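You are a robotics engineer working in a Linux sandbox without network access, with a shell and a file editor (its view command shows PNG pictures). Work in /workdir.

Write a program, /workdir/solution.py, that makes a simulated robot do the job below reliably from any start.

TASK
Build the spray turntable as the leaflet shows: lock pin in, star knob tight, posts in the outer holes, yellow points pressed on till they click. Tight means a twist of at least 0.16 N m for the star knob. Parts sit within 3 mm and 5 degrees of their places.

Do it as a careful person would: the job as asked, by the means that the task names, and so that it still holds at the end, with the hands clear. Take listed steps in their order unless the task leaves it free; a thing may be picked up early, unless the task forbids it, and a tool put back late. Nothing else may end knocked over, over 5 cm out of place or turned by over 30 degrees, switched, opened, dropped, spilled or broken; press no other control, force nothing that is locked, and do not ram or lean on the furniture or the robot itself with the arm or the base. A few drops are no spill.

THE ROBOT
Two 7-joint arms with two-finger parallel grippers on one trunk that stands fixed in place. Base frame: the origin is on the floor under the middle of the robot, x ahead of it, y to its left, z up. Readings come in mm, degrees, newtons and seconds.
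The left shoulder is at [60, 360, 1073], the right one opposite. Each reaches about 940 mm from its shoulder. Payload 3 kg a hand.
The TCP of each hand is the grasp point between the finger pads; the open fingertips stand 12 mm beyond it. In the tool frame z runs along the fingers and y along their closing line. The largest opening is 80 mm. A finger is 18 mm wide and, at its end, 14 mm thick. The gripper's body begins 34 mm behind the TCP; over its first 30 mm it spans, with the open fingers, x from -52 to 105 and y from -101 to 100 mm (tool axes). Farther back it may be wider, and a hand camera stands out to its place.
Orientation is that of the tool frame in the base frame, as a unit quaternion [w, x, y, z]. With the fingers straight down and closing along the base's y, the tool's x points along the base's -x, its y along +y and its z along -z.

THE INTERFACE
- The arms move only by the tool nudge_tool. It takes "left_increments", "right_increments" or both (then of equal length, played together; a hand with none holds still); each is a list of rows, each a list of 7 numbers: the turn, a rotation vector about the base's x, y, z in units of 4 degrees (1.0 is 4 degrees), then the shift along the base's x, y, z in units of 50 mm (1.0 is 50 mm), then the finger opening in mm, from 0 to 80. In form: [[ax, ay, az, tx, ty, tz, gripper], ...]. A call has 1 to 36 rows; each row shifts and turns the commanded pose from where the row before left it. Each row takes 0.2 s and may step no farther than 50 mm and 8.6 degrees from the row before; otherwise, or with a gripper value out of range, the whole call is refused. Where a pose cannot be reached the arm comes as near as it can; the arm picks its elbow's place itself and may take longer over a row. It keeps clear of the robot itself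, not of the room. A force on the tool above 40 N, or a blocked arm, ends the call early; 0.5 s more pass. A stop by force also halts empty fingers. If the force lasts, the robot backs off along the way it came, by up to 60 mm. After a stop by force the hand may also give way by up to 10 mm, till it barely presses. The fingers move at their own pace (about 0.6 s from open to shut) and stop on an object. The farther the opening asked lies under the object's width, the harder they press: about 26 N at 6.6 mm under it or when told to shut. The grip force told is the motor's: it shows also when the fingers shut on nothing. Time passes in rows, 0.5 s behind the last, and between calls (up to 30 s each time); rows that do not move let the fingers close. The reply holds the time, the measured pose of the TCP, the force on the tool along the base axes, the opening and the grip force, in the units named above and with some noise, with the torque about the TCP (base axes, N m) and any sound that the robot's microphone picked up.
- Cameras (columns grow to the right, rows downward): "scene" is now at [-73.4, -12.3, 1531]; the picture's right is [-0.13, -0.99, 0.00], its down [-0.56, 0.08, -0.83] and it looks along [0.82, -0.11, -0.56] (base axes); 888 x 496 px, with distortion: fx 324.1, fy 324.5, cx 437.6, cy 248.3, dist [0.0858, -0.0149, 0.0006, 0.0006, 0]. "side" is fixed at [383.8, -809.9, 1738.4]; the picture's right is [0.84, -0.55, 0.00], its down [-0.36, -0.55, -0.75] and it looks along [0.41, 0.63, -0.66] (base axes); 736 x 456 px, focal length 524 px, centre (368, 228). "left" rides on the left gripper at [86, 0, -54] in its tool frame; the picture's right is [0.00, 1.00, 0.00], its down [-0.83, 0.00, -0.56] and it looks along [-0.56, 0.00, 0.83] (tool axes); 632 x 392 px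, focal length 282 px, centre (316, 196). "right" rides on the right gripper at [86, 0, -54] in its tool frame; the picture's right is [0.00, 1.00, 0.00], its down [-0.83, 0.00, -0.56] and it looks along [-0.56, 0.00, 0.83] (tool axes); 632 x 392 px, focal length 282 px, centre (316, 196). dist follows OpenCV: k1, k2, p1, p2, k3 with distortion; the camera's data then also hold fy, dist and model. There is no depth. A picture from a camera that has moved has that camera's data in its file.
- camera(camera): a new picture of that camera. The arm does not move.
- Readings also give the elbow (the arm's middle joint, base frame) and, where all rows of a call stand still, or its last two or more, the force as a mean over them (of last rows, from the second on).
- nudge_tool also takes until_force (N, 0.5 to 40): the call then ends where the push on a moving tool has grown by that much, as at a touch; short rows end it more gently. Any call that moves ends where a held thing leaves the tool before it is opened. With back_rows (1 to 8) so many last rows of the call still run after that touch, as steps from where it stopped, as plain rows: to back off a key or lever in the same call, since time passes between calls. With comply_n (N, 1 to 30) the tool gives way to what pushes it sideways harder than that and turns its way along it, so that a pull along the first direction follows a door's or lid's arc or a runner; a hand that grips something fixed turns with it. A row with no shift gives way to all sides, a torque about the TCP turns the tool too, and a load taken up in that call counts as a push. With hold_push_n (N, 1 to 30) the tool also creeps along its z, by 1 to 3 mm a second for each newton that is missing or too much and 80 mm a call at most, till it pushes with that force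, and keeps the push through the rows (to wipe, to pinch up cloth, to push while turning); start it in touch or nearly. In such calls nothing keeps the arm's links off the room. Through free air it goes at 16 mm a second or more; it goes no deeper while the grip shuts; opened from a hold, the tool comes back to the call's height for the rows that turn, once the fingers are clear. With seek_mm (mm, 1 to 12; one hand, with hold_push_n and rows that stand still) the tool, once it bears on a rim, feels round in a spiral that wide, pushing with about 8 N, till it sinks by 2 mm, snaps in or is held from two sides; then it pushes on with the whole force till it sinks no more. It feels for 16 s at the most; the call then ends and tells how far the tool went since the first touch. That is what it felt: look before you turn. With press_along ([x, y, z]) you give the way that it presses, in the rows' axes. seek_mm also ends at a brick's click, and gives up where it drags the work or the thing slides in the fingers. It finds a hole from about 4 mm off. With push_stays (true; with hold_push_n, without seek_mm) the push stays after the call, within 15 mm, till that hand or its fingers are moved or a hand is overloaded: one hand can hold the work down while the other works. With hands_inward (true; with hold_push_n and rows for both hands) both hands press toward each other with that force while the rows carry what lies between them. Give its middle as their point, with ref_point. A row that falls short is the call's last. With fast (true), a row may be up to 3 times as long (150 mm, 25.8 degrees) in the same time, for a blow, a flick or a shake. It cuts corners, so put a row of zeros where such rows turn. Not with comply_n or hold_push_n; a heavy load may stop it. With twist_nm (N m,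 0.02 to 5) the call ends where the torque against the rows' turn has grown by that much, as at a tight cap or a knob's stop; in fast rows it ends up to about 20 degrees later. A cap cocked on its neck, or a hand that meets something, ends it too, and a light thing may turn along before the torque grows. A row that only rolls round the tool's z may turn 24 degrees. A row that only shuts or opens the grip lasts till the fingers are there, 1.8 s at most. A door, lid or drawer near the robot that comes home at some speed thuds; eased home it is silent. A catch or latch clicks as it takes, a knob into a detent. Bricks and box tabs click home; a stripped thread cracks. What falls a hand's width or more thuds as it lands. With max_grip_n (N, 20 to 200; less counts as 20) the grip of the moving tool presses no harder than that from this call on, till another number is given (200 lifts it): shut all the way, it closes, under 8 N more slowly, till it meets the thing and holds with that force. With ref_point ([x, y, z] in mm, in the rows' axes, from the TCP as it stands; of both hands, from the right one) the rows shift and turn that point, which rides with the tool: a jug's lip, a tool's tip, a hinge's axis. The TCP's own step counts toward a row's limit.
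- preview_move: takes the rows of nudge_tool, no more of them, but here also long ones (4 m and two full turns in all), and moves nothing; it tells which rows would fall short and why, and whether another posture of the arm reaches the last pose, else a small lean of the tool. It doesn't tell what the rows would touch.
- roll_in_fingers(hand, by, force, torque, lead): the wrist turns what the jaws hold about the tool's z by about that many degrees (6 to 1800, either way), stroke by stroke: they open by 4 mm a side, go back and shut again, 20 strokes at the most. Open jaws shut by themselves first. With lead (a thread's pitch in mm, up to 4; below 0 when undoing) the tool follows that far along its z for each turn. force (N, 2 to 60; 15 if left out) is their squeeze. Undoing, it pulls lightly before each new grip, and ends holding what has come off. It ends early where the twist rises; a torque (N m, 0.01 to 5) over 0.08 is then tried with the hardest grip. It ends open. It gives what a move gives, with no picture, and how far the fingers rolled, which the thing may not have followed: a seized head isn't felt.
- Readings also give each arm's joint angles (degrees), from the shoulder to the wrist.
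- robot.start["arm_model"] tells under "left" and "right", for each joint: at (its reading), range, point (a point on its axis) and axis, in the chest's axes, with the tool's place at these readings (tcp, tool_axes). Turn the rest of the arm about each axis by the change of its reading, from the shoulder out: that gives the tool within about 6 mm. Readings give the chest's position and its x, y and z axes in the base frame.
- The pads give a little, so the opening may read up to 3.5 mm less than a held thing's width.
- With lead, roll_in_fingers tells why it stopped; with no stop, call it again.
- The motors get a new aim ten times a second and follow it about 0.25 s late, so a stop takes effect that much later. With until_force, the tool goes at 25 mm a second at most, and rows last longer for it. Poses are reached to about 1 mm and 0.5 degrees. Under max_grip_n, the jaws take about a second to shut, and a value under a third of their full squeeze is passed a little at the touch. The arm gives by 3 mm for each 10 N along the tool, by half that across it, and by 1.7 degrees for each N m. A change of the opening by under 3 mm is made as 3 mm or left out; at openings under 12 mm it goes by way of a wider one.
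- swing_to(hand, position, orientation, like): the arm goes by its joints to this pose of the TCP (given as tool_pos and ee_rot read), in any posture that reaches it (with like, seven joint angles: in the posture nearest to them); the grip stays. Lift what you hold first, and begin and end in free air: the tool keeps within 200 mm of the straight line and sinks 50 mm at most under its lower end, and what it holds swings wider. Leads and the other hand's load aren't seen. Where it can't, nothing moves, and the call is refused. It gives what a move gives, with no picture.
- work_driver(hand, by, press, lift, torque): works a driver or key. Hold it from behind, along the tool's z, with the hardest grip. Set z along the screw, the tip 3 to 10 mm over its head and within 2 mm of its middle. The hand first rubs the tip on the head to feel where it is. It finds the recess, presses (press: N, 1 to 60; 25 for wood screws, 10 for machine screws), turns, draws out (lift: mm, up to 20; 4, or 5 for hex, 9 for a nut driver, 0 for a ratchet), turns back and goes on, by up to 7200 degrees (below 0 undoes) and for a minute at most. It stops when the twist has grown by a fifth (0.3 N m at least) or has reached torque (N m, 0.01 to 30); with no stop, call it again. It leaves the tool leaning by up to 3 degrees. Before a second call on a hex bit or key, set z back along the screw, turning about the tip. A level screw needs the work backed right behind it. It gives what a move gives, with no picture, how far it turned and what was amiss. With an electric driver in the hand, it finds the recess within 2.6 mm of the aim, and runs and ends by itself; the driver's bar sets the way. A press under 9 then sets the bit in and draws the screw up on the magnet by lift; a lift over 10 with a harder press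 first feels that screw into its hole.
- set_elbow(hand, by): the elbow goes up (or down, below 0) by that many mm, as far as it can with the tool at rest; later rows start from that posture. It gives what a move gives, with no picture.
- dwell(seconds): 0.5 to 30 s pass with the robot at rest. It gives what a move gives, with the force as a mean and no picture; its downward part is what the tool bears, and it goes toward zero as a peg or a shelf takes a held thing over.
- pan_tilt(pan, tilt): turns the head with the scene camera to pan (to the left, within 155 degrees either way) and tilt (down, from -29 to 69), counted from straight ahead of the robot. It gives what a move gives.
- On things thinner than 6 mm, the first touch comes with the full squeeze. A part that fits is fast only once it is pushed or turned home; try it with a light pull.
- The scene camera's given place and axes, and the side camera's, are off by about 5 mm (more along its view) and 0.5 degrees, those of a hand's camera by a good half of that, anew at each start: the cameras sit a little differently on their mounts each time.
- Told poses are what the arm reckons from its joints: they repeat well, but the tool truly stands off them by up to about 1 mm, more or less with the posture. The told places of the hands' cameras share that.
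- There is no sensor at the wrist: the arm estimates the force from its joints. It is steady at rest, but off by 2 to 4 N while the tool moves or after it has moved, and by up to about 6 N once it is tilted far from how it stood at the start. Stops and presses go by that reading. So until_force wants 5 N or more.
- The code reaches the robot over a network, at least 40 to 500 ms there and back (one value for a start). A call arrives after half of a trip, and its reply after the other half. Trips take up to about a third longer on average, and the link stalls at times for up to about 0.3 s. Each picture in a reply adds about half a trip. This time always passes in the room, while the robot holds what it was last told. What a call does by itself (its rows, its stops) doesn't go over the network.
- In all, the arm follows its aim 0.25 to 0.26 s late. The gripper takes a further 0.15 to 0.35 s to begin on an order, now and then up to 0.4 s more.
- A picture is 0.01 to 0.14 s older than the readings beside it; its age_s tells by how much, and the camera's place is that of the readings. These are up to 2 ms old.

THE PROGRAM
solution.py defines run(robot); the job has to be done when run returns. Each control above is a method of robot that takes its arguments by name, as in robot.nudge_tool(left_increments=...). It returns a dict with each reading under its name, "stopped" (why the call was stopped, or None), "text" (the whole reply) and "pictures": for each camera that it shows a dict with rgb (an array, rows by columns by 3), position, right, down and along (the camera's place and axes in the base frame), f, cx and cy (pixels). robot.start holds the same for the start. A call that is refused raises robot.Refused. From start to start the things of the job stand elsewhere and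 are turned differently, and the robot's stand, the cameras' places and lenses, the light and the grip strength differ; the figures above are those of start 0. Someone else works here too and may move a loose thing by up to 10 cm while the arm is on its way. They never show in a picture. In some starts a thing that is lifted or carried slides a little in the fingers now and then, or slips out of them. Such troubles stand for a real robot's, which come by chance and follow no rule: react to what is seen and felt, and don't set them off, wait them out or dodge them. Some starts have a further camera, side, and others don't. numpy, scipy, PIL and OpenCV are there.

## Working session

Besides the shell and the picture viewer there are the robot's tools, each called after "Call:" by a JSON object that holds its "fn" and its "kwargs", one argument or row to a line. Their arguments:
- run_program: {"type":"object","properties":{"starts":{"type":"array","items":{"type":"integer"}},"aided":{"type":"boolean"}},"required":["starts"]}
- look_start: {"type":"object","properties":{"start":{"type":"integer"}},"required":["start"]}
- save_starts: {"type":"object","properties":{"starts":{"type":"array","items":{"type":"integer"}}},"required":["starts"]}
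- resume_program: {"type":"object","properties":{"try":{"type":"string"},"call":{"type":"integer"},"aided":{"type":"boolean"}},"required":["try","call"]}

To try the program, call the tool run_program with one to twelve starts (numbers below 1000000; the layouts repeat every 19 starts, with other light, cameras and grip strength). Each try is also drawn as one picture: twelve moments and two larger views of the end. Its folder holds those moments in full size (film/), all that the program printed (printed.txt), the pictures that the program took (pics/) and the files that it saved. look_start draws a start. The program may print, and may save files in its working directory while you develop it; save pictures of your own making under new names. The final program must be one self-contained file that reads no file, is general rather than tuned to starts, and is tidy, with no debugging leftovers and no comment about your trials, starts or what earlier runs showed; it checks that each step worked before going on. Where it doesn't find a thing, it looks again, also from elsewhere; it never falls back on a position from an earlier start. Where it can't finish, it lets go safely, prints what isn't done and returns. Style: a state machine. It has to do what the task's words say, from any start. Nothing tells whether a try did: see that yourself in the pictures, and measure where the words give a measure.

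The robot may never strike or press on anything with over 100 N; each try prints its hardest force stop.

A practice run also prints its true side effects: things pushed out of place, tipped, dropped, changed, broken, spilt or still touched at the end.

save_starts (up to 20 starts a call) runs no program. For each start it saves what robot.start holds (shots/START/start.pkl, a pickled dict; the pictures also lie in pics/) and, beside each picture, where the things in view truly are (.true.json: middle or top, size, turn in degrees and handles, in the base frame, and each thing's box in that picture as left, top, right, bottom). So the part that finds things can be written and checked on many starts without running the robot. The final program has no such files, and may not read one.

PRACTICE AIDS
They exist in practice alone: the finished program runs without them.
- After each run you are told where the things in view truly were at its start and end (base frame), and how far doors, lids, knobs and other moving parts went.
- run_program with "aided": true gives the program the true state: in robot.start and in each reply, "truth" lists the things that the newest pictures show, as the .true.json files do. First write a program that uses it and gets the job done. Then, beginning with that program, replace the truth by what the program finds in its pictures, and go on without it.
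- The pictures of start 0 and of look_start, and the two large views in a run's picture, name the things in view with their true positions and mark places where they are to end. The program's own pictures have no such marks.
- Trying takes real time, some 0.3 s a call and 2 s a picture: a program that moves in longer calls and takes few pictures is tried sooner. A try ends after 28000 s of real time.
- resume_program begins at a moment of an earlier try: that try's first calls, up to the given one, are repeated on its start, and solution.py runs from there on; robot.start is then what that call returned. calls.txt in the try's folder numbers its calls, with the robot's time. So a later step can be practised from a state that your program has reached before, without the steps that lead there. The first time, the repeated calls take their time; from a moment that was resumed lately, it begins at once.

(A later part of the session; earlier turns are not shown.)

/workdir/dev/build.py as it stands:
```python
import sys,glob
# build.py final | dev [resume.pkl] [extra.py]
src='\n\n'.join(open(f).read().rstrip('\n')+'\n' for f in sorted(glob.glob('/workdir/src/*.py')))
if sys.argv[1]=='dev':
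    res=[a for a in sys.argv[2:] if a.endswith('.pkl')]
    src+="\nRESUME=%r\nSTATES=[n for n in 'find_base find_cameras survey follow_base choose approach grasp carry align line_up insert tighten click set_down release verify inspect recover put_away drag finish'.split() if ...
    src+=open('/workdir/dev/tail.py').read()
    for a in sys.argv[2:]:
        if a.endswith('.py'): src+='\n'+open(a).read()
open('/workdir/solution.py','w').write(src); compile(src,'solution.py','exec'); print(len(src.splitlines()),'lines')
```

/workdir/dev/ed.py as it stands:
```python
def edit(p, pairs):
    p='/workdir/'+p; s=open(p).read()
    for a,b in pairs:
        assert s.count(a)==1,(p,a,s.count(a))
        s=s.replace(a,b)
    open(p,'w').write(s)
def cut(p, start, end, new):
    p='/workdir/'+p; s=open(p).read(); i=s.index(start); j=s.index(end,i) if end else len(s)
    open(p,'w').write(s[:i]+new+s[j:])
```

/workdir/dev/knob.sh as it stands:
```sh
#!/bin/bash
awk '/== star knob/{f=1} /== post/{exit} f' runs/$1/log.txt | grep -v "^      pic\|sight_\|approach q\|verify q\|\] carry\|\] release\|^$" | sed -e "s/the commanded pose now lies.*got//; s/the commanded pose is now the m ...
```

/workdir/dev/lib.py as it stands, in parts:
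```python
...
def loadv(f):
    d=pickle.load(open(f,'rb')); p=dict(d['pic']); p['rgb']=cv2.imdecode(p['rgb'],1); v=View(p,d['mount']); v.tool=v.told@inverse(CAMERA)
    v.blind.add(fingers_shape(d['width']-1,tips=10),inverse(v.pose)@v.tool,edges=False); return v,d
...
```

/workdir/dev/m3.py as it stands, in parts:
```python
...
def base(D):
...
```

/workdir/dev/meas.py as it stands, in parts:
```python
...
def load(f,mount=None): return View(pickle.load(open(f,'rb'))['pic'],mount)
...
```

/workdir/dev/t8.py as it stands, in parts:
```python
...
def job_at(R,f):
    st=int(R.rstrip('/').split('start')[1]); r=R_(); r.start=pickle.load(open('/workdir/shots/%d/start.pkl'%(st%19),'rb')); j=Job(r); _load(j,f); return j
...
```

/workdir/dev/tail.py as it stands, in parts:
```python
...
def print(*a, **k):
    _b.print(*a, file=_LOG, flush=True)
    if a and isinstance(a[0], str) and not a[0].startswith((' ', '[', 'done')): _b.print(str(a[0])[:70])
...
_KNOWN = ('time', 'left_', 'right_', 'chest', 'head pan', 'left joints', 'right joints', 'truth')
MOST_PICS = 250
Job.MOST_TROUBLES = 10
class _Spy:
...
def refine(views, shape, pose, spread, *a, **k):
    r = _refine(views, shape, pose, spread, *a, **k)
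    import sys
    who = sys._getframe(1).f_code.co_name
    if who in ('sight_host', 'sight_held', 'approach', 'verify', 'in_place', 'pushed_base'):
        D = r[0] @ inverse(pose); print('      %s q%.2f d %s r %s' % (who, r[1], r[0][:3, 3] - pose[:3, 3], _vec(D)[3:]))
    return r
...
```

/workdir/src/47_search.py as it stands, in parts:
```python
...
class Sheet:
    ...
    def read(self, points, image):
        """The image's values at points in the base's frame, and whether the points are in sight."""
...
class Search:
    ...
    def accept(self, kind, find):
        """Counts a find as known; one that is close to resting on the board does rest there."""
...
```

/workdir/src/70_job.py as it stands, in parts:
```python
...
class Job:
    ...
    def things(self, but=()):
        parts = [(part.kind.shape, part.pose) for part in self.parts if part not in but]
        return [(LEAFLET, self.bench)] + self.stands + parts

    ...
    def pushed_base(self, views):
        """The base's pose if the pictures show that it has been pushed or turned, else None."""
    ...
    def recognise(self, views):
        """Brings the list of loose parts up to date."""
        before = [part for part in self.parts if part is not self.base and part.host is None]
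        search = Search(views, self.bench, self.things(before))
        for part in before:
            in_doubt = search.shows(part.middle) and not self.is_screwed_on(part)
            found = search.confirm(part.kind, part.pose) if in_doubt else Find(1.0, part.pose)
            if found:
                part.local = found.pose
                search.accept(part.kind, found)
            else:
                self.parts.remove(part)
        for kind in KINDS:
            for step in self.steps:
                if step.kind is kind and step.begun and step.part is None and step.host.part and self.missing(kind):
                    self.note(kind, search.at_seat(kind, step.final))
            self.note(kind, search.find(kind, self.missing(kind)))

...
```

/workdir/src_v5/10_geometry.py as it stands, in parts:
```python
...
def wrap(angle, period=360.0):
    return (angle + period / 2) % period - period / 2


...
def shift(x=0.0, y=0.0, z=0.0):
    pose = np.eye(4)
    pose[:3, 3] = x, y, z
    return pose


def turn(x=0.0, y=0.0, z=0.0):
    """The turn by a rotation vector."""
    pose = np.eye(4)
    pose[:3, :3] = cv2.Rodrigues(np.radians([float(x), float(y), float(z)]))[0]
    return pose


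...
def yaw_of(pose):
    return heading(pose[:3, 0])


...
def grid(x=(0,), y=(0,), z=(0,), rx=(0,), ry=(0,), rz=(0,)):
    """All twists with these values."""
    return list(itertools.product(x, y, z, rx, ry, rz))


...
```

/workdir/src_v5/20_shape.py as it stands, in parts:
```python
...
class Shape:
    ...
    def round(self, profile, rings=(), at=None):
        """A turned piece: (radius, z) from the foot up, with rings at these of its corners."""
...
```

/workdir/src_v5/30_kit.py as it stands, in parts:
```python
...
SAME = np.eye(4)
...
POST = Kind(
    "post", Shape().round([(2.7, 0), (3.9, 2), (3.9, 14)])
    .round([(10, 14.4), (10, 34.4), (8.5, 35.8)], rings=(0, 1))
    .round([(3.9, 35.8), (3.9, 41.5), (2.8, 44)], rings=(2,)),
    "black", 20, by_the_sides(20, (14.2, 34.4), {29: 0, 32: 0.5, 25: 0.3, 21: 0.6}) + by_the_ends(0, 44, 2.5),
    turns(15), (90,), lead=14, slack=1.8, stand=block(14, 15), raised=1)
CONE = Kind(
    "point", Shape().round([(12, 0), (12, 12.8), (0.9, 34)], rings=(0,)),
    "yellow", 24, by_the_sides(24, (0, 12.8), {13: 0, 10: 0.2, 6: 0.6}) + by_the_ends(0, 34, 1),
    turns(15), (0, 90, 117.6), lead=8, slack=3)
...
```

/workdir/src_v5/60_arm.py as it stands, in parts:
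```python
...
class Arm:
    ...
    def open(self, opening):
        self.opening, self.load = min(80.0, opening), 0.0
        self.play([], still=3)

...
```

```bash
cd /workdir && cat > /tmp/e2.py <<'EOF'
exec(open('/workdir/dev/ed.py').read())
edit('src/70_job.py',[("""                part.local = found.pose
                search.accept(part.kind, found)
""","""                search.accept(part.kind, found)
                part.local = found.pose
""")])
EOF
python3 /tmp/e2.py; cat > dev/t17.py <<'EOF'
# t17.py RUN... : replay inspect and the base re-fit on the inspection pictures
NORUN=1
exec(open('/workdir/dev/t8.py').read())
for a in sys.argv[1:]:
    R='runs/'+a+'/'
    fs=sorted(glob.glob(R+'v*.pkl'),key=lambda f:int(os.path.basename(f)[1:-4]))
    vs=[f for f in fs if pickle.load(open(f,'rb'))['state']=='inspect'][:3]
    if not vs: continue
    n=int(os.path.basename(vs[0])[1:-4]); s=max((f for f in glob.glob(R+'s*.pkl') if int(os.path.basename(f)[1:-4])<n),key=lambda f:int(os.path.basename(f)[1:-4]))
    j=job_at(R,s); views=[loadv(f)[0] for f in vs]; out=[]
    for step in j.steps:
        if step.kind in (CONE,POST):
            pose,share=refine(views,step.kind.shape,step.final,(2,2,1,1,1,1),j.things([step.part]),starts=grid((-4,0,4),(-4,0,4)))
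            out.append('%s %.2f/%.1f'%(step.kind.name[:3],share,np.linalg.norm((pose-step.final)[:3,3])))
    B=j.base.pose; res=[]
    for D in (SAME,turn(z=17)@shift(6,-5),turn(z=-6)):
        j.base.local=B@D; t0=time.time(); P=j.pushed_base(views); P=j.base.pose if P is None else P
        res.append('%s %.1f %.0fs'%((P-B)[:2,3].round(1),wrap(yaw_of(P)-yaw_of(B)),time.time()-t0))
    print(a,' '.join(out),'|',' | '.join(res))
EOF
python3 dev/t17.py 019_start38 019_start39 019_start40 019_start43 019_start56 019_start57 019_start61 018_start41 018_start44 018_start49 2>&1 | tail -12; B=1 python3 dev/t16.py 019_start62:664 019_start64:722 019_start64:401 019_start59:380 019_start52:402
```

```text
019_start38 pos 0.83/1.3 pos 0.77/2.3 pos 0.78/1.6 pos 0.58/2.6 poi 0.85/1.4 poi 0.95/2.4 poi 0.93/1.5 poi 0.94/2.7 | [0. 0.] 0.0 1s | [-1.3  1.8] 0.0 8s | [-1.2  1.8] 0.0 8s
019_start39 pos 0.67/1.2 pos 0.74/1.1 pos 0.76/1.4 pos 0.59/1.8 poi 0.79/0.7 poi 0.92/1.8 poi 0.85/0.5 poi 0.85/1.1 | [0. 0.] 0.0 1s | [-0.1 -0.3] -0.0 8s | [ 0.  -0.2] 0.0 8s
019_start40 pos 0.79/4.5 pos 0.55/3.5 pos 0.75/2.0 pos 0.40/4.7 poi 0.78/3.3 poi 0.92/3.0 poi 0.85/1.2 poi 0.88/2.3 | [0. 0.] 0.0 1s | [ 1.  -2.1] -0.3 8s | [ 0.9 -2. ] -0.3 8s
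019_start43 pos 0.77/1.3 pos 0.70/0.9 pos 0.82/1.3 pos 0.38/3.5 poi 0.77/1.0 poi 0.92/3.5 poi 0.89/0.7 poi 0.89/1.8 | [0. 0.] 0.0 1s | [-0.8 -0.5] 0.3 8s | [-0.7 -0.4] 0.3 8s
019_start56 pos 0.64/2.4 pos 0.51/2.1 pos 0.64/2.2 pos 0.49/1.5 poi 0.66/0.9 poi 0.87/3.6 poi 0.79/1.8 poi 0.89/1.7 | [0. 0.] 0.0 1s | [-0.1 -1.3] -0.2 8s | [-0.2 -1.2] -0.2 8s
019_start57 pos 0.86/1.8 pos 0.92/2.1 pos 0.85/0.8 pos 0.64/0.9 poi 0.88/2.4 poi 0.96/1.6 poi 0.86/0.6 poi 0.96/1.5 | [0. 0.] 0.0 1s | [-0.4  0.7] -0.1 8s | [-0.4  0.8] -0.1 8s
019_start61 pos 0.79/1.4 pos 0.79/0.9 pos 0.84/1.8 pos 0.54/1.9 poi 0.91/1.2 poi 0.94/2.0 poi 0.87/1.5 poi 0.90/0.6 | [0. 0.] 0.0 1s | [ 0.1 -0.5] -0.0 8s | [ 0.1 -0.4] -0.0 8s
018_start41 pos 0.63/3.3 pos 0.58/2.2 pos 0.56/2.4 pos 0.42/4.6 poi 0.76/2.8 poi 0.93/3.4 poi 0.87/2.3 poi 0.88/0.4 | [0. 0.] 0.0 1s | [ 0.2 -1.4] -0.6 8s | [ 0.1 -1.4] -0.6 8s
018_start44 pos 0.82/2.0 pos 0.83/1.2 pos 0.86/2.2 pos 0.57/2.7 poi 0.82/2.1 poi 0.94/1.8 poi 0.86/1.6 poi 0.96/2.3 | [0. 0.] 0.0 1s | [ 0.3 -1.3] 0.3 8s | [ 0.3 -1.1] 0.2 8s
018_start49 pos 0.76/2.3 pos 0.73/1.8 pos 0.82/1.9 pos 0.55/2.3 poi 0.81/2.3 poi 0.93/2.6 poi 0.94/1.5 poi 0.85/1.4 | [0. 0.] 0.0 1s | [ 0.5 -0.9] -0.2 8s | [ 0.5 -0.8] -0.2 8s
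019_start62:664 664 6 views; base moved [-2.98  3.84] -5.7 6.6s
019_start64:722 722 6 views; base moved [-1.26  4.87] 0.0 6.7s
019_start64:401 401 3 views; base moved [-5.58 -4.62] -18.6 6.4s
019_start59:380 380 3 views; base moved [ -2.2  -17.55] -19.8 6.4s
019_start52:402 402 3 views; base moved [0. 0.] 0.0 6.4s
```

```bash
cd /workdir && cat > dev/x_stop.py <<'EOF'
_fb = Job.follow_base
def _fb2(self):
    _fb(self); return None
Job.follow_base = _fb2
def _stop(self): return None
Job.recover = _stop
EOF
sed -i 's/^MOST_PICS = 250/MOST_PICS = 300/; s/^Job.MOST_TROUBLES = 10/Job.MOST_TROUBLES = 16/' dev/tail.py; python3 dev/build.py dev runs/019_start64/s329.pkl dev/x_stop.py
```

```text
2319 lines
```

Call:
{"fn": "resume_program", "kwargs": {
  "try": "019_start64",
  "call": 329
}}

```text
start 64: the program ran to its end; ended at 900 s after 123 calls; force stops 0; side effects: none; picture: runs/023_start64/film.png
truly, at the start (base frame, mm): nylon roller middle [575.0, 300.0, 990.0], turned -89.0 degrees; nylon roller middle [575.0, 242.0, 990.0], turned -89.0 degrees; nylon roller middle [575.0, 184.0, 990.0], turned -89.0 degrees; nylon roller middle [575.0, 126.0, 990.0], turned -89.0 degrees; bronze bushing middle [645.0, 300.0, 996.0], turned -90.0 degrees; platter middle [780.0, 230.0, 994.0], turned -90.0 degrees; long arm middle [705.0, -480.0, 985.0], turned 0.0 degrees; short arm middle [670.0, -420.0, 985.0], turned 0.0 degrees; thick washer middle [645.0, 242.0, 985.0], turned -90.0 degrees; lock pin middle [645.0, 115.0, 1000.0], turned -90.0 degrees; riser post middle [570.0, -360.0, 999.0], turned -90.0 degrees; riser post middle [626.0, -360.0, 999.0], turned -90.0 degrees; riser post middle [682.0, -360.0, 999.0], turned -90.0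 degrees; riser post middle [738.0, -360.0, 999.0], turned -90.0 degrees; star knob middle [645.0, 177.0, 989.0], turned -90.0 degrees; cone point middle [570.0, -297.0, 993.0], turned -90.0 degrees
truly, at the end (base frame, mm): platter middle [655.0, -85.0, 1040.0], turned -90.0 degrees; long arm middle [655.0, -85.0, 1048.0], turned 89.0 degrees; short arm middle [655.0, -85.0, 1048.0], turned -1.0 degrees; thick washer middle [655.0, -85.0, 1059.0], turned -99.0 degrees; lock pin middle [603.0, -137.0, 1023.0], turned -76.0 degrees; riser post middle [570.0, -360.0, 999.0], turned -90.0 degrees; riser post middle [626.0, -360.0, 999.0], turned -90.0 degrees; riser post middle [682.0, -360.0, 999.0], turned -90.0 degrees; riser post middle [738.0, -360.0, 999.0], turned -90.0 degrees; star knob middle [655.0, -85.0, 1075.0], turned -122.0 degrees; cone point middle [570.0, -297.0, 993.0], turned -90.0 degrees; cone point middle [626.0, -297.0, 993.0], turned -90.0 degrees; cone point middle [682.0, -297.0, 993.0], turned -90.0 degrees; cone point middle [738.0, -297.0, 993.0], turned -90.0 degrees; turntable base middle [655.0, -85.0, 1025.0], turned -90.0 degrees; leaflet middle [887.0, -85.0, 1154.0], turned -90.0 degrees
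the knob holds against 0.48 N m
not done: post 1 in its outer hole; post 2 in its outer hole; post 3 i
```

```bash
cd /workdir; dev/knob.sh $(ls runs | tail -1) 20 | cut -c1-600
```

```text
[329 t0 c1.0] choose == star knob tight: left cost 1.2 grip [ 0. 0. 23.] yaw -30 lean 10 -> yaw -0 lean 10 mounting True
[332 t560 c0.3] approach 
[337 t569 c0.0] grasp w 33.9 gf 30 q [ 10. 11. 7. 118. 1. 41. -13.]
[346 t580 c0.2] align inhand [ 0.16 -0.08 0.26 -0.03 -1.56 0.02] seat [-0.13 0.03 -0.02]
[348 t583 c0.2] insert inhand [ 0.18 -0.08 0.31 -0.07 -2.81 0.02] seat [-0.13 0.03 -0.02] at [0.53 0.02 0.5 ] q [ 32. 32. 9. 71. -11. 70. 42.]
94.6/-0.3,0.2 94.9/-0.4,-0.3 95.0/-0.1,0.3 93.7/0.1,0.1 92.3/0.2,-0.1 91.9/0.5,-0.3 89.0/0.6,0.2 90.2/0.3,0.3 90.2/0.4,0.1 88.6/0.2,-0.1 88.3/0.1,-0.1 87.7/0.5,-0.5 86.9/0.4,0.2 86.6/0.4,-0.0 
 #432 ['row 23 (left hand): TWIST; '] [654.8, -84.9, 1085.6] [2.1, -0.1, 1.9]
85.6/0.2,0.2 
the knob holds against 0.48 N m
[435 t874 c0.6] tighten 
done: star knob tight
[438 t877 c0.1] verify 
 pushed_base q0.51 d [-0.22 0.02 0.22] r [ 0. -0. -0.63]
 pushed_base q0.43 d [-0.63 -0.26 0. ] r [ 0. -0. -0.]
 pushed_base q0.64 d [-0.78 -0.08 0. ] r [-0. -0. -1.18]
[452 t899 c1.2] follow_base moved [0. 0. 0.] yaw 0.0
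not done: post 1 in its outer hole; post 2 in its outer hole; post 3 in its outer hole; post 4 in its outer hole; point 1 clicked on; point 2 clicked on; point 3 clicked on; p
```

```bash
cd /workdir && python3 dev/build.py dev; df -h /workdir | tail -1
```

```text
2312 lines
/dev/vda        252G  4.3G   77G   6% /
```

Call:
{"fn": "run_program", "kwargs": {
  "starts": [71,78,80,81,83,65,66,67,68,69,70,72]
}}

```text
start 71: the program ran to its end; ended at 1533 s after 876 calls; force stops 0; side effects: none; picture: runs/024_start71/film.png
truly, at the start (base frame, mm): nylon roller middle [525.0, 250.0, 990.0], turned -89.0 degrees; nylon roller middle [525.0, 192.0, 990.0], turned -89.0 degrees; nylon roller middle [525.0, 134.0, 990.0], turned -89.0 degrees; nylon roller middle [525.0, 76.0, 990.0], turned -89.0 degrees; bronze bushing middle [595.0, 250.0, 996.0], turned -90.0 degrees; platter middle [730.0, 180.0, 994.0], turned -90.0 degrees; long arm middle [655.0, -530.0, 985.0], turned 0.0 degrees; short arm middle [620.0, -470.0, 985.0], turned 0.0 degrees; thick washer middle [595.0, 192.0, 985.0], turned -90.0 degrees; lock pin middle [595.0, 65.0, 1000.0], turned -90.0 degrees; riser post middle [520.0, -410.0, 999.0], turned -90.0 degrees; riser post middle [576.0, -410.0, 999.0], turned -90.0 degrees; riser post middle [632.0, -410.0, 999.0], turned -90.0 degrees; riser post middle [688.0, -410.0, 999.0], turned -90.0 degrees; star knob middle [595.0, 127.0, 989.0], turned -90.0 degrees; cone point middle [520.0, -347.0, 993.0], turned -90.0 degrees
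truly, at the end (base frame, mm): nylon roller middle [543.0, -136.0, 1008.0], turned 90.0 degrees; nylon roller middle [605.0, -197.0, 1008.0], turned 0.0 degrees; nylon roller middle [605.0, -74.0, 1008.0], turned 180.0 degrees; nylon roller middle [666.0, -135.0, 1008.0], turned -90.0 degrees; bronze bushing middle [605.0, -135.0, 1012.0], turned -113.0 degrees; platter middle [607.0, -18.0, 1021.0], turned -84.0 degrees; long arm middle [655.0, -530.0, 985.0], turned 0.0 degrees; short arm middle [620.0, -470.0, 985.0], turned 0.0 degrees; thick washer middle [595.0, 192.0, 985.0], turned -90.0 degrees; lock pin middle [595.0, 65.0, 1000.0], turned -90.0 degrees; riser post middle [520.0, -410.0, 999.0], turned -90.0 degrees; riser post middle [576.0, -410.0, 999.0], turned -90.0 degrees; riser post middle [632.0, -410.0, 999.0], turned -90.0 degrees; riser post middle [688.0, -410.0, 999.0], turned -90.0 degrees; star knob middle [595.0, 127.0, 989.0], turned -90.0 degrees; cone point middle [520.0, -347.0, 993.0], turned -90.0 degrees
carry: the part has left the fingers
giving up: platter on the bushing did not work in 14 tries
not done: platter on the bushing; lock pin in; long arm in the hub; sh

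start 78: the program ran to its end; ended at 1260 s after 673 calls; force stops 0; side effects: none; picture: runs/024_start78/film.png
truly, at the start (base frame, mm): nylon roller middle [513.0, -230.0, 990.0], turned -134.0 degrees; nylon roller middle [472.0, -271.0, 990.0], turned -134.0 degrees; nylon roller middle [431.0, -312.0, 990.0], turned -134.0 degrees; nylon roller middle [390.0, -353.0, 990.0], turned -134.0 degrees; bronze bushing middle [562.0, -279.0, 996.0], turned -135.0 degrees; platter middle [608.0, -424.0, 994.0], turned -135.0 degrees; long arm middle [53.0, -873.0, 985.0], turned -45.0 degrees; short arm middle [71.0, -806.0, 985.0], turned -45.0 degrees; thick washer middle [521.0, -320.0, 985.0], turned -135.0 degrees; lock pin middle [431.0, -410.0, 1000.0], turned -135.0 degrees; riser post middle [42.0, -693.0, 999.0], turned -135.0 degrees; riser post middle [82.0, -733.0, 999.0], turned -135.0 degrees; riser post middle [122.0, -772.0, 999.0], turned -135.0 degrees; riser post middle [161.0, -812.0, 999.0], turned -135.0 degrees; star knob middle [475.0, -366.0, 989.0], turned -135.0 degrees; cone point middle [87.0, -648.0, 993.0], turned -135.0 degrees
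truly, at the end (base frame, mm): nylon roller middle [253.0, -603.0, 1008.0], turned 135.0 degrees; nylon roller middle [340.0, -515.0, 1008.0], turned -45.0 degrees; nylon roller middle [342.0, -603.0, 1008.0], turned 45.0 degrees; nylon roller middle [253.0, -515.0, 1008.0], turned -135.0 degrees; bronze bushing middle [297.0, -559.0, 1012.0], turned 156.0 degrees; platter middle [298.0, -558.0, 1040.0], turned -136.0 degrees; long arm middle [297.0, -558.0, 1049.0], turned 44.0 degrees; short arm middle [297.0, -558.0, 1048.0], turned -45.0 degrees; thick washer middle [297.0, -558.0, 1059.0], turned 179.0 degrees; lock pin middle [224.0, -558.0, 1023.0], turned 102.0 degrees; riser post middle [203.0, -650.0, 1066.0], turned -106.0 degrees; riser post middle [364.0, -624.0, 1066.0], turned -58.0 degrees; riser post middle [392.0, -466.0, 1066.0], turned -15.0 degrees; riser post middle [231.0, -492.0, 1065.0], turned -135.0 degrees; star knob middle [297.0, -559.0, 1075.0], turned -120.0 degrees; cone point middle [231.0, -492.0, 1097.0], turned -65.0 degrees
verify: the platter is not seen to be home
the knob holds against 0.41 N m
the turntable is built

start 80: the program ran to its end; ended at 1221 s after 704 calls; force stops 0; side effects: none; picture: runs/024_start80/film.png
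truly, at the start (base frame, mm): nylon roller middle [525.0, 350.0, 990.0], turned -89.0 degrees; nylon roller middle [525.0, 292.0, 990.0], turned -89.0 degrees; nylon roller middle [525.0, 234.0, 990.0], turned -89.0 degrees; nylon roller middle [525.0, 176.0, 990.0], turned -89.0 degrees; bronze bushing middle [595.0, 350.0, 996.0], turned -90.0 degrees; platter middle [730.0, 280.0, 994.0], turned -90.0 degrees; long arm middle [655.0, -430.0, 985.0], turned 0.0 degrees; short arm middle [620.0, -370.0, 985.0], turned 0.0 degrees; thick washer middle [595.0, 292.0, 985.0], turned -90.0 degrees; lock pin middle [595.0, 165.0, 1000.0], turned -90.0 degrees; riser post middle [520.0, -310.0, 999.0], turned -90.0 degrees; riser post middle [576.0, -310.0, 999.0], turned -90.0 degrees; riser post middle [632.0, -310.0, 999.0], turned -90.0 degrees; riser post middle [688.0, -310.0, 999.0], turned -90.0 degrees; star knob middle [595.0, 227.0, 989.0], turned -90.0 degrees; cone point middle [520.0, -247.0, 993.0], turned -90.0 degrees
truly, at the end (base frame, mm): nylon roller middle [667.0, -35.0, 1008.0], turned 90.0 degrees; nylon roller middle [605.0, -97.0, 1008.0], turned 0.0 degrees; nylon roller middle [543.0, -35.0, 1008.0], turned -90.0 degrees; nylon roller middle [605.0, 27.0, 1008.0], turned 0.0 degrees; bronze bushing middle [605.0, -36.0, 1012.0], turned -124.0 degrees; platter middle [604.0, -35.0, 1040.0], turned -91.0 degrees; long arm middle [605.0, -35.0, 1049.0], turned 89.0 degrees; short arm middle [605.0, -35.0, 1048.0], turned -2.0 degrees; thick washer middle [604.0, -35.0, 1059.0], turned -121.0 degrees; lock pin middle [553.0, -86.0, 1023.0], turned -88.0 degrees; riser post middle [511.0, -33.0, 1065.0], turned -61.0 degrees; riser post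 middle [606.0, 97.0, 1066.0], turned -90.0 degrees; riser post middle [603.0, -167.0, 1066.0], turned -166.0 degrees; riser post middle [699.0, -38.0, 1066.0], turned -90.0 degrees; star knob middle [605.0, -35.0, 1075.0], turned -75.0 degrees; cone point middle [699.0, -38.0, 1097.0], turned -69.0 degrees
grasp: the fingers stopped at 0.0 mm, not at 52
the knob holds against 0.55 N m
the turntable is built

start 81: the program ran to its end; ended at 1474 s after 837 calls; force stops 0; side effects: none; picture: runs/024_start81/film.png
truly, at the start (base frame, mm): nylon roller middle [675.0, 300.0, 990.0], turned -89.0 degrees; nylon roller middle [675.0, 242.0, 990.0], turned -89.0 degrees; nylon roller middle [675.0, 184.0, 990.0], turned -89.0 degrees; nylon roller middle [675.0, 126.0, 990.0], turned -89.0 degrees; bronze bushing middle [745.0, 300.0, 996.0], turned -90.0 degrees; platter middle [880.0, 230.0, 994.0], turned -90.0 degrees; long arm middle [805.0, -480.0, 985.0], turned 0.0 degrees; short arm middle [770.0, -420.0, 985.0], turned 0.0 degrees; thick washer middle [745.0, 242.0, 985.0], turned -90.0 degrees; lock pin middle [745.0, 115.0, 1000.0], turned -90.0 degrees; riser post middle [670.0, -360.0, 999.0], turned -90.0 degrees; riser post middle [726.0, -360.0, 999.0], turned -90.0 degrees; riser post middle [782.0, -360.0, 999.0], turned -90.0 degrees; riser post middle [838.0, -360.0, 999.0], turned -90.0 degrees; star knob middle [745.0, 177.0, 989.0], turned -90.0 degrees; cone point middle [670.0, -297.0, 993.0], turned -90.0 degrees
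truly, at the end (base frame, mm): nylon roller middle [755.0, -23.0, 1008.0], turned 0.0 degrees; nylon roller middle [693.0, -85.0, 1008.0], turned -90.0 degrees; nylon roller middle [754.0, -147.0, 1008.0], turned 0.0 degrees; nylon roller middle [816.0, -86.0, 1008.0], turned 90.0 degrees; bronze bushing middle [754.0, -85.0, 1012.0], turned -116.0 degrees; platter middle [754.0, -85.0, 1040.0], turned -91.0 degrees; long arm middle [754.0, -85.0, 1048.0], turned 89.0 degrees; short arm middle [755.0, -85.0, 1048.0], turned 178.0 degrees; thick washer middle [755.0, -85.0, 1059.0], turned -100.0 degrees; lock pin middle [703.0, -136.0, 1023.0], turned -79.0 degrees; riser post middle [849.0, -87.0, 1065.0], turned 88.0 degrees; riser post middle [757.0, 46.0, 1065.0], turned -59.0 degrees; riser post middle [751.0, -217.0, 1065.0], turned -77.0 degrees; riser post middle [660.0, -82.0, 1065.0], turned -92.0 degrees; star knob middle [755.0, -85.0, 1075.0], turned -120.0 degrees; cone point middle [757.0, 46.0, 1097.0], turned -60.0 degrees
the knob holds against 0.36 N m
the turntable is built

start 83: the program ran to its end; ended at 1139 s after 656 calls; force stops 0; side effects: none; picture: runs/024_start83/film.png
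truly, at the start (base frame, mm): nylon roller middle [575.0, 300.0, 990.0], turned -89.0 degrees; nylon roller middle [575.0, 242.0, 990.0], turned -89.0 degrees; nylon roller middle [575.0, 184.0, 990.0], turned -89.0 degrees; nylon roller middle [575.0, 126.0, 990.0], turned -89.0 degrees; bronze bushing middle [645.0, 300.0, 996.0], turned -90.0 degrees; platter middle [780.0, 230.0, 994.0], turned -90.0 degrees; long arm middle [705.0, -480.0, 985.0], turned 0.0 degrees; short arm middle [670.0, -420.0, 985.0], turned 0.0 degrees; thick washer middle [645.0, 242.0, 985.0], turned -90.0 degrees; lock pin middle [645.0, 115.0, 1000.0], turned -90.0 degrees; riser post middle [570.0, -360.0, 999.0], turned -90.0 degrees; riser post middle [626.0, -360.0, 999.0], turned -90.0 degrees; riser post middle [682.0, -360.0, 999.0], turned -90.0 degrees; riser post middle [738.0, -360.0, 999.0], turned -90.0 degrees; star knob middle [645.0, 177.0, 989.0], turned -90.0 degrees; cone point middle [570.0, -297.0, 993.0], turned -90.0 degrees
truly, at the end (base frame, mm): nylon roller middle [655.0, -23.0, 1008.0], turned -180.0 degrees; nylon roller middle [593.0, -85.0, 1008.0], turned -90.0 degrees; nylon roller middle [655.0, -148.0, 1008.0], turned 0.0 degrees; nylon roller middle [717.0, -85.0, 1008.0], turned -90.0 degrees; bronze bushing middle [655.0, -85.0, 1012.0], turned -96.0 degrees; platter middle [654.0, -85.0, 1040.0], turned -90.0 degrees; long arm middle [654.0, -85.0, 1049.0], turned 90.0 degrees; short arm middle [655.0, -85.0, 1048.0], turned -1.0 degrees; thick washer middle [654.0, -85.0, 1059.0], turned -98.0 degrees; lock pin middle [603.0, -136.0, 1023.0], turned -79.0 degrees; riser post middle [748.0, -87.0, 1066.0], turned -91.0 degrees; riser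 post middle [654.0, -217.0, 1066.0], turned -75.0 degrees; riser post middle [654.0, 47.0, 1066.0], turned -60.0 degrees; riser post middle [561.0, -83.0, 1065.0], turned -106.0 degrees; star knob middle [655.0, -85.0, 1075.0], turned -77.0 degrees; cone point middle [748.0, -87.0, 1097.0], turned -79.0 degrees
the knob holds against 0.59 N m
the turntable is built

start 65: the program ran to its end; ended at 1333 s after 836 calls; force stops 0; side effects: none; picture: runs/024_start65/film.png
truly, at the start (base frame, mm): nylon roller middle [675.0, 300.0, 990.0], turned -89.0 degrees; nylon roller middle [675.0, 242.0, 990.0], turned -89.0 degrees; nylon roller middle [675.0, 184.0, 990.0], turned -89.0 degrees; nylon roller middle [675.0, 126.0, 990.0], turned -89.0 degrees; bronze bushing middle [745.0, 300.0, 996.0], turned -90.0 degrees; platter middle [880.0, 230.0, 994.0], turned -90.0 degrees; long arm middle [805.0, -480.0, 985.0], turned 0.0 degrees; short arm middle [770.0, -420.0, 985.0], turned 0.0 degrees; thick washer middle [745.0, 242.0, 985.0], turned -90.0 degrees; lock pin middle [745.0, 115.0, 1000.0], turned -90.0 degrees; riser post middle [670.0, -360.0, 999.0], turned -90.0 degrees; riser post middle [726.0, -360.0, 999.0], turned -90.0 degrees; riser post middle [782.0, -360.0, 999.0], turned -90.0 degrees; riser post middle [838.0, -360.0, 999.0], turned -90.0 degrees; star knob middle [745.0, 177.0, 989.0], turned -90.0 degrees; cone point middle [670.0, -297.0, 993.0], turned -90.0 degrees
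truly, at the end (base frame, mm): nylon roller middle [755.0, -23.0, 1008.0], turned 0.0 degrees; nylon roller middle [692.0, -85.0, 1008.0], turned -90.0 degrees; nylon roller middle [754.0, -147.0, 1008.0], turned 0.0 degrees; nylon roller middle [817.0, -85.0, 1008.0], turned 89.0 degrees; bronze bushing middle [754.0, -85.0, 1012.0], turned -109.0 degrees; platter middle [755.0, -86.0, 1040.0], turned -91.0 degrees; long arm middle [755.0, -85.0, 1049.0], turned 89.0 degrees; short arm middle [755.0, -85.0, 1048.0], turned 178.0 degrees; thick washer middle [755.0, -85.0, 1059.0], turned -106.0 degrees; lock pin middle [703.0, -136.0, 1023.0], turned -89.0 degrees; riser post middle [758.0, 46.0, 1066.0], turned -105.0 degrees; riser post middle [752.0, -217.0, 1066.0], turned -76.0 degrees; riser post middle [848.0, -88.0, 1065.0], turned -106.0 degrees; riser post middle [661.0, -83.0, 1066.0], turned -91.0 degrees; star knob middle [755.0, -85.0, 1075.0], turned -76.0 degrees; cone point middle [752.0, -217.0, 1097.0], turned -87.0 degrees
the knob holds against 0.57 N m
the turntable is built

start 66: the program ran to its end; ended at 1315 s after 670 calls; force stops 0; side effects: none; picture: runs/024_start66/film.png
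truly, at the start (base frame, mm): nylon roller middle [525.0, 300.0, 990.0], turned -89.0 degrees; nylon roller middle [525.0, 242.0, 990.0], turned -89.0 degrees; nylon roller middle [525.0, 184.0, 990.0], turned -89.0 degrees; nylon roller middle [525.0, 126.0, 990.0], turned -89.0 degrees; bronze bushing middle [595.0, 300.0, 996.0], turned -90.0 degrees; platter middle [730.0, 230.0, 994.0], turned -90.0 degrees; long arm middle [655.0, -480.0, 985.0], turned 0.0 degrees; short arm middle [620.0, -420.0, 985.0], turned 0.0 degrees; thick washer middle [595.0, 242.0, 985.0], turned -90.0 degrees; lock pin middle [595.0, 115.0, 1000.0], turned -90.0 degrees; riser post middle [520.0, -360.0, 999.0], turned -90.0 degrees; riser post middle [576.0, -360.0, 999.0], turned -90.0 degrees; riser post middle [632.0, -360.0, 999.0], turned -90.0 degrees; riser post middle [688.0, -360.0, 999.0], turned -90.0 degrees; star knob middle [595.0, 177.0, 989.0], turned -90.0 degrees; cone point middle [520.0, -297.0, 993.0], turned -90.0 degrees
truly, at the end (base frame, mm): nylon roller middle [605.0, -147.0, 1008.0], turned 180.0 degrees; nylon roller middle [544.0, -85.0, 1008.0], turned -90.0 degrees; nylon roller middle [605.0, -23.0, 1008.0], turned 0.0 degrees; nylon roller middle [667.0, -85.0, 1008.0], turned -89.0 degrees; bronze bushing middle [605.0, -85.0, 1012.0], turned -130.0 degrees; platter middle [605.0, -85.0, 1040.0], turned -90.0 degrees; long arm middle [605.0, -85.0, 1049.0], turned 90.0 degrees; short arm middle [605.0, -85.0, 1048.0], turned -1.0 degrees; thick washer middle [604.0, -85.0, 1059.0], turned -114.0 degrees; lock pin middle [553.0, -137.0, 1023.0], turned -106.0 degrees; riser post middle [511.0, -83.0, 1065.0], turned -60.0 degrees;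 riser post middle [606.0, 46.0, 1066.0], turned -61.0 degrees; riser post middle [603.0, -218.0, 1066.0], turned -79.0 degrees; riser post middle [698.0, -88.0, 1066.0], turned -77.0 degrees; star knob middle [605.0, -85.0, 1075.0], turned -133.0 degrees; cone point middle [698.0, -88.0, 1097.0], turned -66.0 degrees
approach: the star knob is not where it was
the knob holds against 0.41 N m
the turntable is built

start 67: the program ran to its end; ended at 1334 s after 854 calls; force stops 0; side effects: none; picture: runs/024_start67/film.png
truly, at the start (base frame, mm): nylon roller middle [525.0, 250.0, 990.0], turned -89.0 degrees; nylon roller middle [525.0, 192.0, 990.0], turned -89.0 degrees; nylon roller middle [525.0, 134.0, 990.0], turned -89.0 degrees; nylon roller middle [525.0, 76.0, 990.0], turned -89.0 degrees; bronze bushing middle [595.0, 250.0, 996.0], turned -90.0 degrees; platter middle [730.0, 180.0, 994.0], turned -90.0 degrees; long arm middle [655.0, -530.0, 985.0], turned 0.0 degrees; short arm middle [620.0, -470.0, 985.0], turned 0.0 degrees; thick washer middle [595.0, 192.0, 985.0], turned -90.0 degrees; lock pin middle [595.0, 65.0, 1000.0], turned -90.0 degrees; riser post middle [520.0, -410.0, 999.0], turned -90.0 degrees; riser post middle [576.0, -410.0, 999.0], turned -90.0 degrees; riser post middle [632.0, -410.0, 999.0], turned -90.0 degrees; riser post middle [688.0, -410.0, 999.0], turned -90.0 degrees; star knob middle [595.0, 127.0, 989.0], turned -90.0 degrees; cone point middle [520.0, -347.0, 993.0], turned -90.0 degrees
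truly, at the end (base frame, mm): nylon roller middle [543.0, -135.0, 1008.0], turned -90.0 degrees; nylon roller middle [606.0, -198.0, 1008.0], turned 0.0 degrees; nylon roller middle [605.0, -74.0, 1008.0], turned 0.0 degrees; nylon roller middle [667.0, -135.0, 1008.0], turned -90.0 degrees; bronze bushing middle [605.0, -135.0, 1012.0], turned -114.0 degrees; platter middle [605.0, -135.0, 1040.0], turned -90.0 degrees; long arm middle [605.0, -135.0, 1049.0], turned 90.0 degrees; short arm middle [605.0, -135.0, 1049.0], turned 0.0 degrees; thick washer middle [605.0, -135.0, 1060.0], turned -107.0 degrees; lock pin middle [553.0, -186.0, 1023.0], turned -124.0 degrees; riser post middle [604.0, -267.0, 1066.0], turned -75.0 degrees; riser post middle [707.0, -259.0, 986.0], turned 104.0 degrees; riser post middle [607.0, -3.0, 986.0], turned -144.0 degrees; riser post middle [683.0, -352.0, 986.0], turned -99.0 degrees; star knob middle [605.0, -135.0, 1075.0], turned 21.0 degrees; cone point middle [520.0, -347.0, 993.0], turned -90.0 degrees
carry: the part has left the fingers
the knob holds against 1.31 N m
verify: the post is not seen to be home
no grasp suits the post as it lies
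no grasp suits the post as it lies
no grasp suits the post as it lies
no grasp suits the post as it lies
no grasp suits the post as it lies
no grasp suits the post as it lies
no grasp suits the post as it lies
no grasp suits the post as it lies
no grasp suits the post as it lies
no grasp suits the post as it lies
no grasp suits the post as it lies
no grasp suits the post as it lies
no grasp suits the post as it lies
no grasp suits the post as it lies
giving up: post 4 in its outer hole did not work in 14 tries
not done: post 4 in its outer hole; point 1 clicked on; point 2 clicke

start 68: the program ran to its end; ended at 1593 s after 957 calls; force stops 0; side effects: none; picture: runs/024_start68/film.png
truly, at the start (base frame, mm): nylon roller middle [675.0, 350.0, 990.0], turned -89.0 degrees; nylon roller middle [675.0, 292.0, 990.0], turned -89.0 degrees; nylon roller middle [675.0, 234.0, 990.0], turned -89.0 degrees; nylon roller middle [675.0, 176.0, 990.0], turned -89.0 degrees; bronze bushing middle [745.0, 350.0, 996.0], turned -90.0 degrees; platter middle [880.0, 280.0, 994.0], turned -90.0 degrees; long arm middle [805.0, -430.0, 985.0], turned 0.0 degrees; short arm middle [770.0, -370.0, 985.0], turned 0.0 degrees; thick washer middle [745.0, 292.0, 985.0], turned -90.0 degrees; lock pin middle [745.0, 165.0, 1000.0], turned -90.0 degrees; riser post middle [670.0, -310.0, 999.0], turned -90.0 degrees; riser post middle [726.0, -310.0, 999.0], turned -90.0 degrees; riser post middle [782.0, -310.0, 999.0], turned -90.0 degrees; riser post middle [838.0, -310.0, 999.0], turned -90.0 degrees; star knob middle [745.0, 227.0, 989.0], turned -90.0 degrees; cone point middle [670.0, -247.0, 993.0], turned -90.0 degrees
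truly, at the end (base frame, mm): nylon roller middle [816.0, -33.0, 1008.0], turned 89.0 degrees; nylon roller middle [754.0, 28.0, 1008.0], turned 180.0 degrees; nylon roller middle [692.0, -33.0, 1008.0], turned 90.0 degrees; nylon roller middle [755.0, -95.0, 1008.0], turned 0.0 degrees; bronze bushing middle [754.0, -34.0, 1012.0], turned -119.0 degrees; platter middle [754.0, -34.0, 1040.0], turned -91.0 degrees; long arm middle [754.0, -34.0, 1049.0], turned 89.0 degrees; short arm middle [754.0, -34.0, 1048.0], turned 179.0 degrees; thick washer middle [754.0, -33.0, 1059.0], turned -121.0 degrees; lock pin middle [703.0, -85.0, 1023.0], turned -104.0 degrees; riser post middle [752.0, -165.0, 1066.0], turned -76.0 degrees; riser post middle [848.0, -36.0, 1066.0], turned -1.0 degrees; riser post middle [756.0, 98.0, 1066.0], turned -16.0 degrees; riser post middle [660.0, -31.0, 1065.0], turned -91.0 degrees; star knob middle [755.0, -34.0, 1075.0], turned -82.0 degrees; cone point middle [848.0, -36.0, 1097.0], turned -71.0 degrees
insert: the part has left the fingers
approach: the long arm is not where it was
no grasp suits the long arm as it lies
the knob holds against 0.65 N m
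the turntable is built

start 69: the program ran to its end; ended at 1264 s after 736 calls; force stops 0; side effects: none; picture: runs/024_start69/film.png
truly, at the start (base frame, mm): nylon roller middle [625.0, 350.0, 990.0], turned -89.0 degrees; nylon roller middle [625.0, 292.0, 990.0], turned -89.0 degrees; nylon roller middle [625.0, 234.0, 990.0], turned -89.0 degrees; nylon roller middle [625.0, 176.0, 990.0], turned -89.0 degrees; bronze bushing middle [695.0, 350.0, 996.0], turned -90.0 degrees; platter middle [830.0, 280.0, 994.0], turned -90.0 degrees; long arm middle [755.0, -430.0, 985.0], turned 0.0 degrees; short arm middle [720.0, -370.0, 985.0], turned 0.0 degrees; thick washer middle [695.0, 292.0, 985.0], turned -90.0 degrees; lock pin middle [695.0, 165.0, 1000.0], turned -90.0 degrees; riser post middle [620.0, -310.0, 999.0], turned -90.0 degrees; riser post middle [676.0, -310.0, 999.0], turned -90.0 degrees; riser post middle [732.0, -310.0, 999.0], turned -90.0 degrees; riser post middle [788.0, -310.0, 999.0], turned -90.0 degrees; star knob middle [695.0, 227.0, 989.0], turned -90.0 degrees; cone point middle [620.0, -247.0, 993.0], turned -90.0 degrees
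truly, at the end (base frame, mm): nylon roller middle [705.0, 27.0, 1008.0], turned 180.0 degrees; nylon roller middle [705.0, -97.0, 1008.0], turned -1.0 degrees; nylon roller middle [643.0, -35.0, 1008.0], turned -90.0 degrees; nylon roller middle [768.0, -35.0, 1008.0], turned 89.0 degrees; bronze bushing middle [705.0, -35.0, 1012.0], turned -116.0 degrees; platter middle [706.0, -36.0, 1040.0], turned -92.0 degrees; long arm middle [706.0, -35.0, 1049.0], turned 88.0 degrees; short arm middle [705.0, -36.0, 1048.0], turned 177.0 degrees; thick washer middle [705.0, -35.0, 1059.0], turned -122.0 degrees; lock pin middle [653.0, -86.0, 1023.0], turned -79.0 degrees; riser post middle [611.0, -30.0, 1065.0], turned -62.0 degrees; riser post middle [799.0, -41.0, 1065.0], turned 86.0 degrees; riser post middle [700.0, -167.0, 1066.0], turned -76.0 degrees; riser post middle [710.0, 96.0, 1066.0], turned -76.0 degrees; star knob middle [705.0, -35.0, 1075.0], turned -92.0 degrees; cone point middle [799.0, -41.0, 1097.0], turned -72.0 degrees
carry: the part has left the fingers
the knob holds against 0.35 N m
the turntable is built

start 70: the program ran to its end; ended at 1469 s after 876 calls; force stops 0; side effects: none; picture: runs/024_start70/film.png
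truly, at the start (base frame, mm): nylon roller middle [675.0, 350.0, 990.0], turned -89.0 degrees; nylon roller middle [675.0, 292.0, 990.0], turned -89.0 degrees; nylon roller middle [675.0, 234.0, 990.0], turned -89.0 degrees; nylon roller middle [675.0, 176.0, 990.0], turned -89.0 degrees; bronze bushing middle [745.0, 350.0, 996.0], turned -90.0 degrees; platter middle [880.0, 280.0, 994.0], turned -90.0 degrees; long arm middle [805.0, -430.0, 985.0], turned 0.0 degrees; short arm middle [770.0, -370.0, 985.0], turned 0.0 degrees; thick washer middle [745.0, 292.0, 985.0], turned -90.0 degrees; lock pin middle [745.0, 165.0, 1000.0], turned -90.0 degrees; riser post middle [670.0, -310.0, 999.0], turned -90.0 degrees; riser post middle [726.0, -310.0, 999.0], turned -90.0 degrees; riser post middle [782.0, -310.0, 999.0], turned -90.0 degrees; riser post middle [838.0, -310.0, 999.0], turned -90.0 degrees; star knob middle [745.0, 227.0, 989.0], turned -90.0 degrees; cone point middle [670.0, -247.0, 993.0], turned -90.0 degrees
truly, at the end (base frame, mm): nylon roller middle [817.0, -35.0, 1008.0], turned 90.0 degrees; nylon roller middle [755.0, 28.0, 1008.0], turned 0.0 degrees; nylon roller middle [693.0, -34.0, 1008.0], turned 89.0 degrees; nylon roller middle [754.0, -97.0, 1008.0], turned 0.0 degrees; bronze bushing middle [755.0, -34.0, 1012.0], turned -123.0 degrees; platter middle [755.0, -35.0, 1040.0], turned -91.0 degrees; long arm middle [755.0, -35.0, 1049.0], turned 89.0 degrees; short arm middle [755.0, -35.0, 1048.0], turned 179.0 degrees; thick washer middle [755.0, -35.0, 1059.0], turned -123.0 degrees; lock pin middle [703.0, -86.0, 1023.0], turned -103.0 degrees; riser post middle [661.0, -33.0, 1065.0], turned -61.0 degrees; riser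 post middle [849.0, -38.0, 1065.0], turned -1.0 degrees; riser post middle [752.0, -167.0, 1066.0], turned -45.0 degrees; riser post middle [757.0, 97.0, 1066.0], turned -107.0 degrees; star knob middle [755.0, -35.0, 1075.0], turned -101.0 degrees; cone point middle [757.0, 97.0, 1097.0], turned -78.0 degrees
the knob holds against 0.37 N m
the turntable is built

start 72: the program ran to its end; ended at 1435 s after 887 calls; force stops 0; side effects: none; picture: runs/024_start72/film.png
truly, at the start (base frame, mm): nylon roller middle [625.0, 300.0, 990.0], turned -89.0 degrees; nylon roller middle [625.0, 242.0, 990.0], turned -89.0 degrees; nylon roller middle [625.0, 184.0, 990.0], turned -89.0 degrees; nylon roller middle [625.0, 126.0, 990.0], turned -89.0 degrees; bronze bushing middle [695.0, 300.0, 996.0], turned -90.0 degrees; platter middle [830.0, 230.0, 994.0], turned -90.0 degrees; long arm middle [755.0, -480.0, 985.0], turned 0.0 degrees; short arm middle [720.0, -420.0, 985.0], turned 0.0 degrees; thick washer middle [695.0, 242.0, 985.0], turned -90.0 degrees; lock pin middle [695.0, 115.0, 1000.0], turned -90.0 degrees; riser post middle [620.0, -360.0, 999.0], turned -90.0 degrees; riser post middle [676.0, -360.0, 999.0], turned -90.0 degrees; riser post middle [732.0, -360.0, 999.0], turned -90.0 degrees; riser post middle [788.0, -360.0, 999.0], turned -90.0 degrees; star knob middle [695.0, 177.0, 989.0], turned -90.0 degrees; cone point middle [620.0, -297.0, 993.0], turned -90.0 degrees
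truly, at the end (base frame, mm): nylon roller middle [705.0, -22.0, 1008.0], turned 0.0 degrees; nylon roller middle [642.0, -85.0, 1008.0], turned 90.0 degrees; nylon roller middle [705.0, -147.0, 1008.0], turned 0.0 degrees; nylon roller middle [766.0, -85.0, 1008.0], turned 90.0 degrees; bronze bushing middle [705.0, -85.0, 1012.0], turned -125.0 degrees; platter middle [705.0, -84.0, 1040.0], turned -91.0 degrees; long arm middle [705.0, -85.0, 1049.0], turned 89.0 degrees; short arm middle [705.0, -84.0, 1048.0], turned 178.0 degrees; thick washer middle [705.0, -85.0, 1059.0], turned -107.0 degrees; lock pin middle [653.0, -136.0, 1023.0], turned -123.0 degrees; riser post middle [799.0, -87.0, 1065.0], turned 178.0 degrees; riser post middle [706.0, 48.0, 1066.0], turned -61.0 degrees; riser post middle [704.0, -216.0, 1066.0], turned -80.0 degrees; riser post middle [611.0, -81.0, 1066.0], turned -61.0 degrees; star knob middle [705.0, -85.0, 1075.0], turned -83.0 degrees; cone point middle [706.0, 48.0, 1097.0], turned -74.0 degrees
approach: the long arm is not where it was
the knob holds against 0.84 N m
the turntable is built
```

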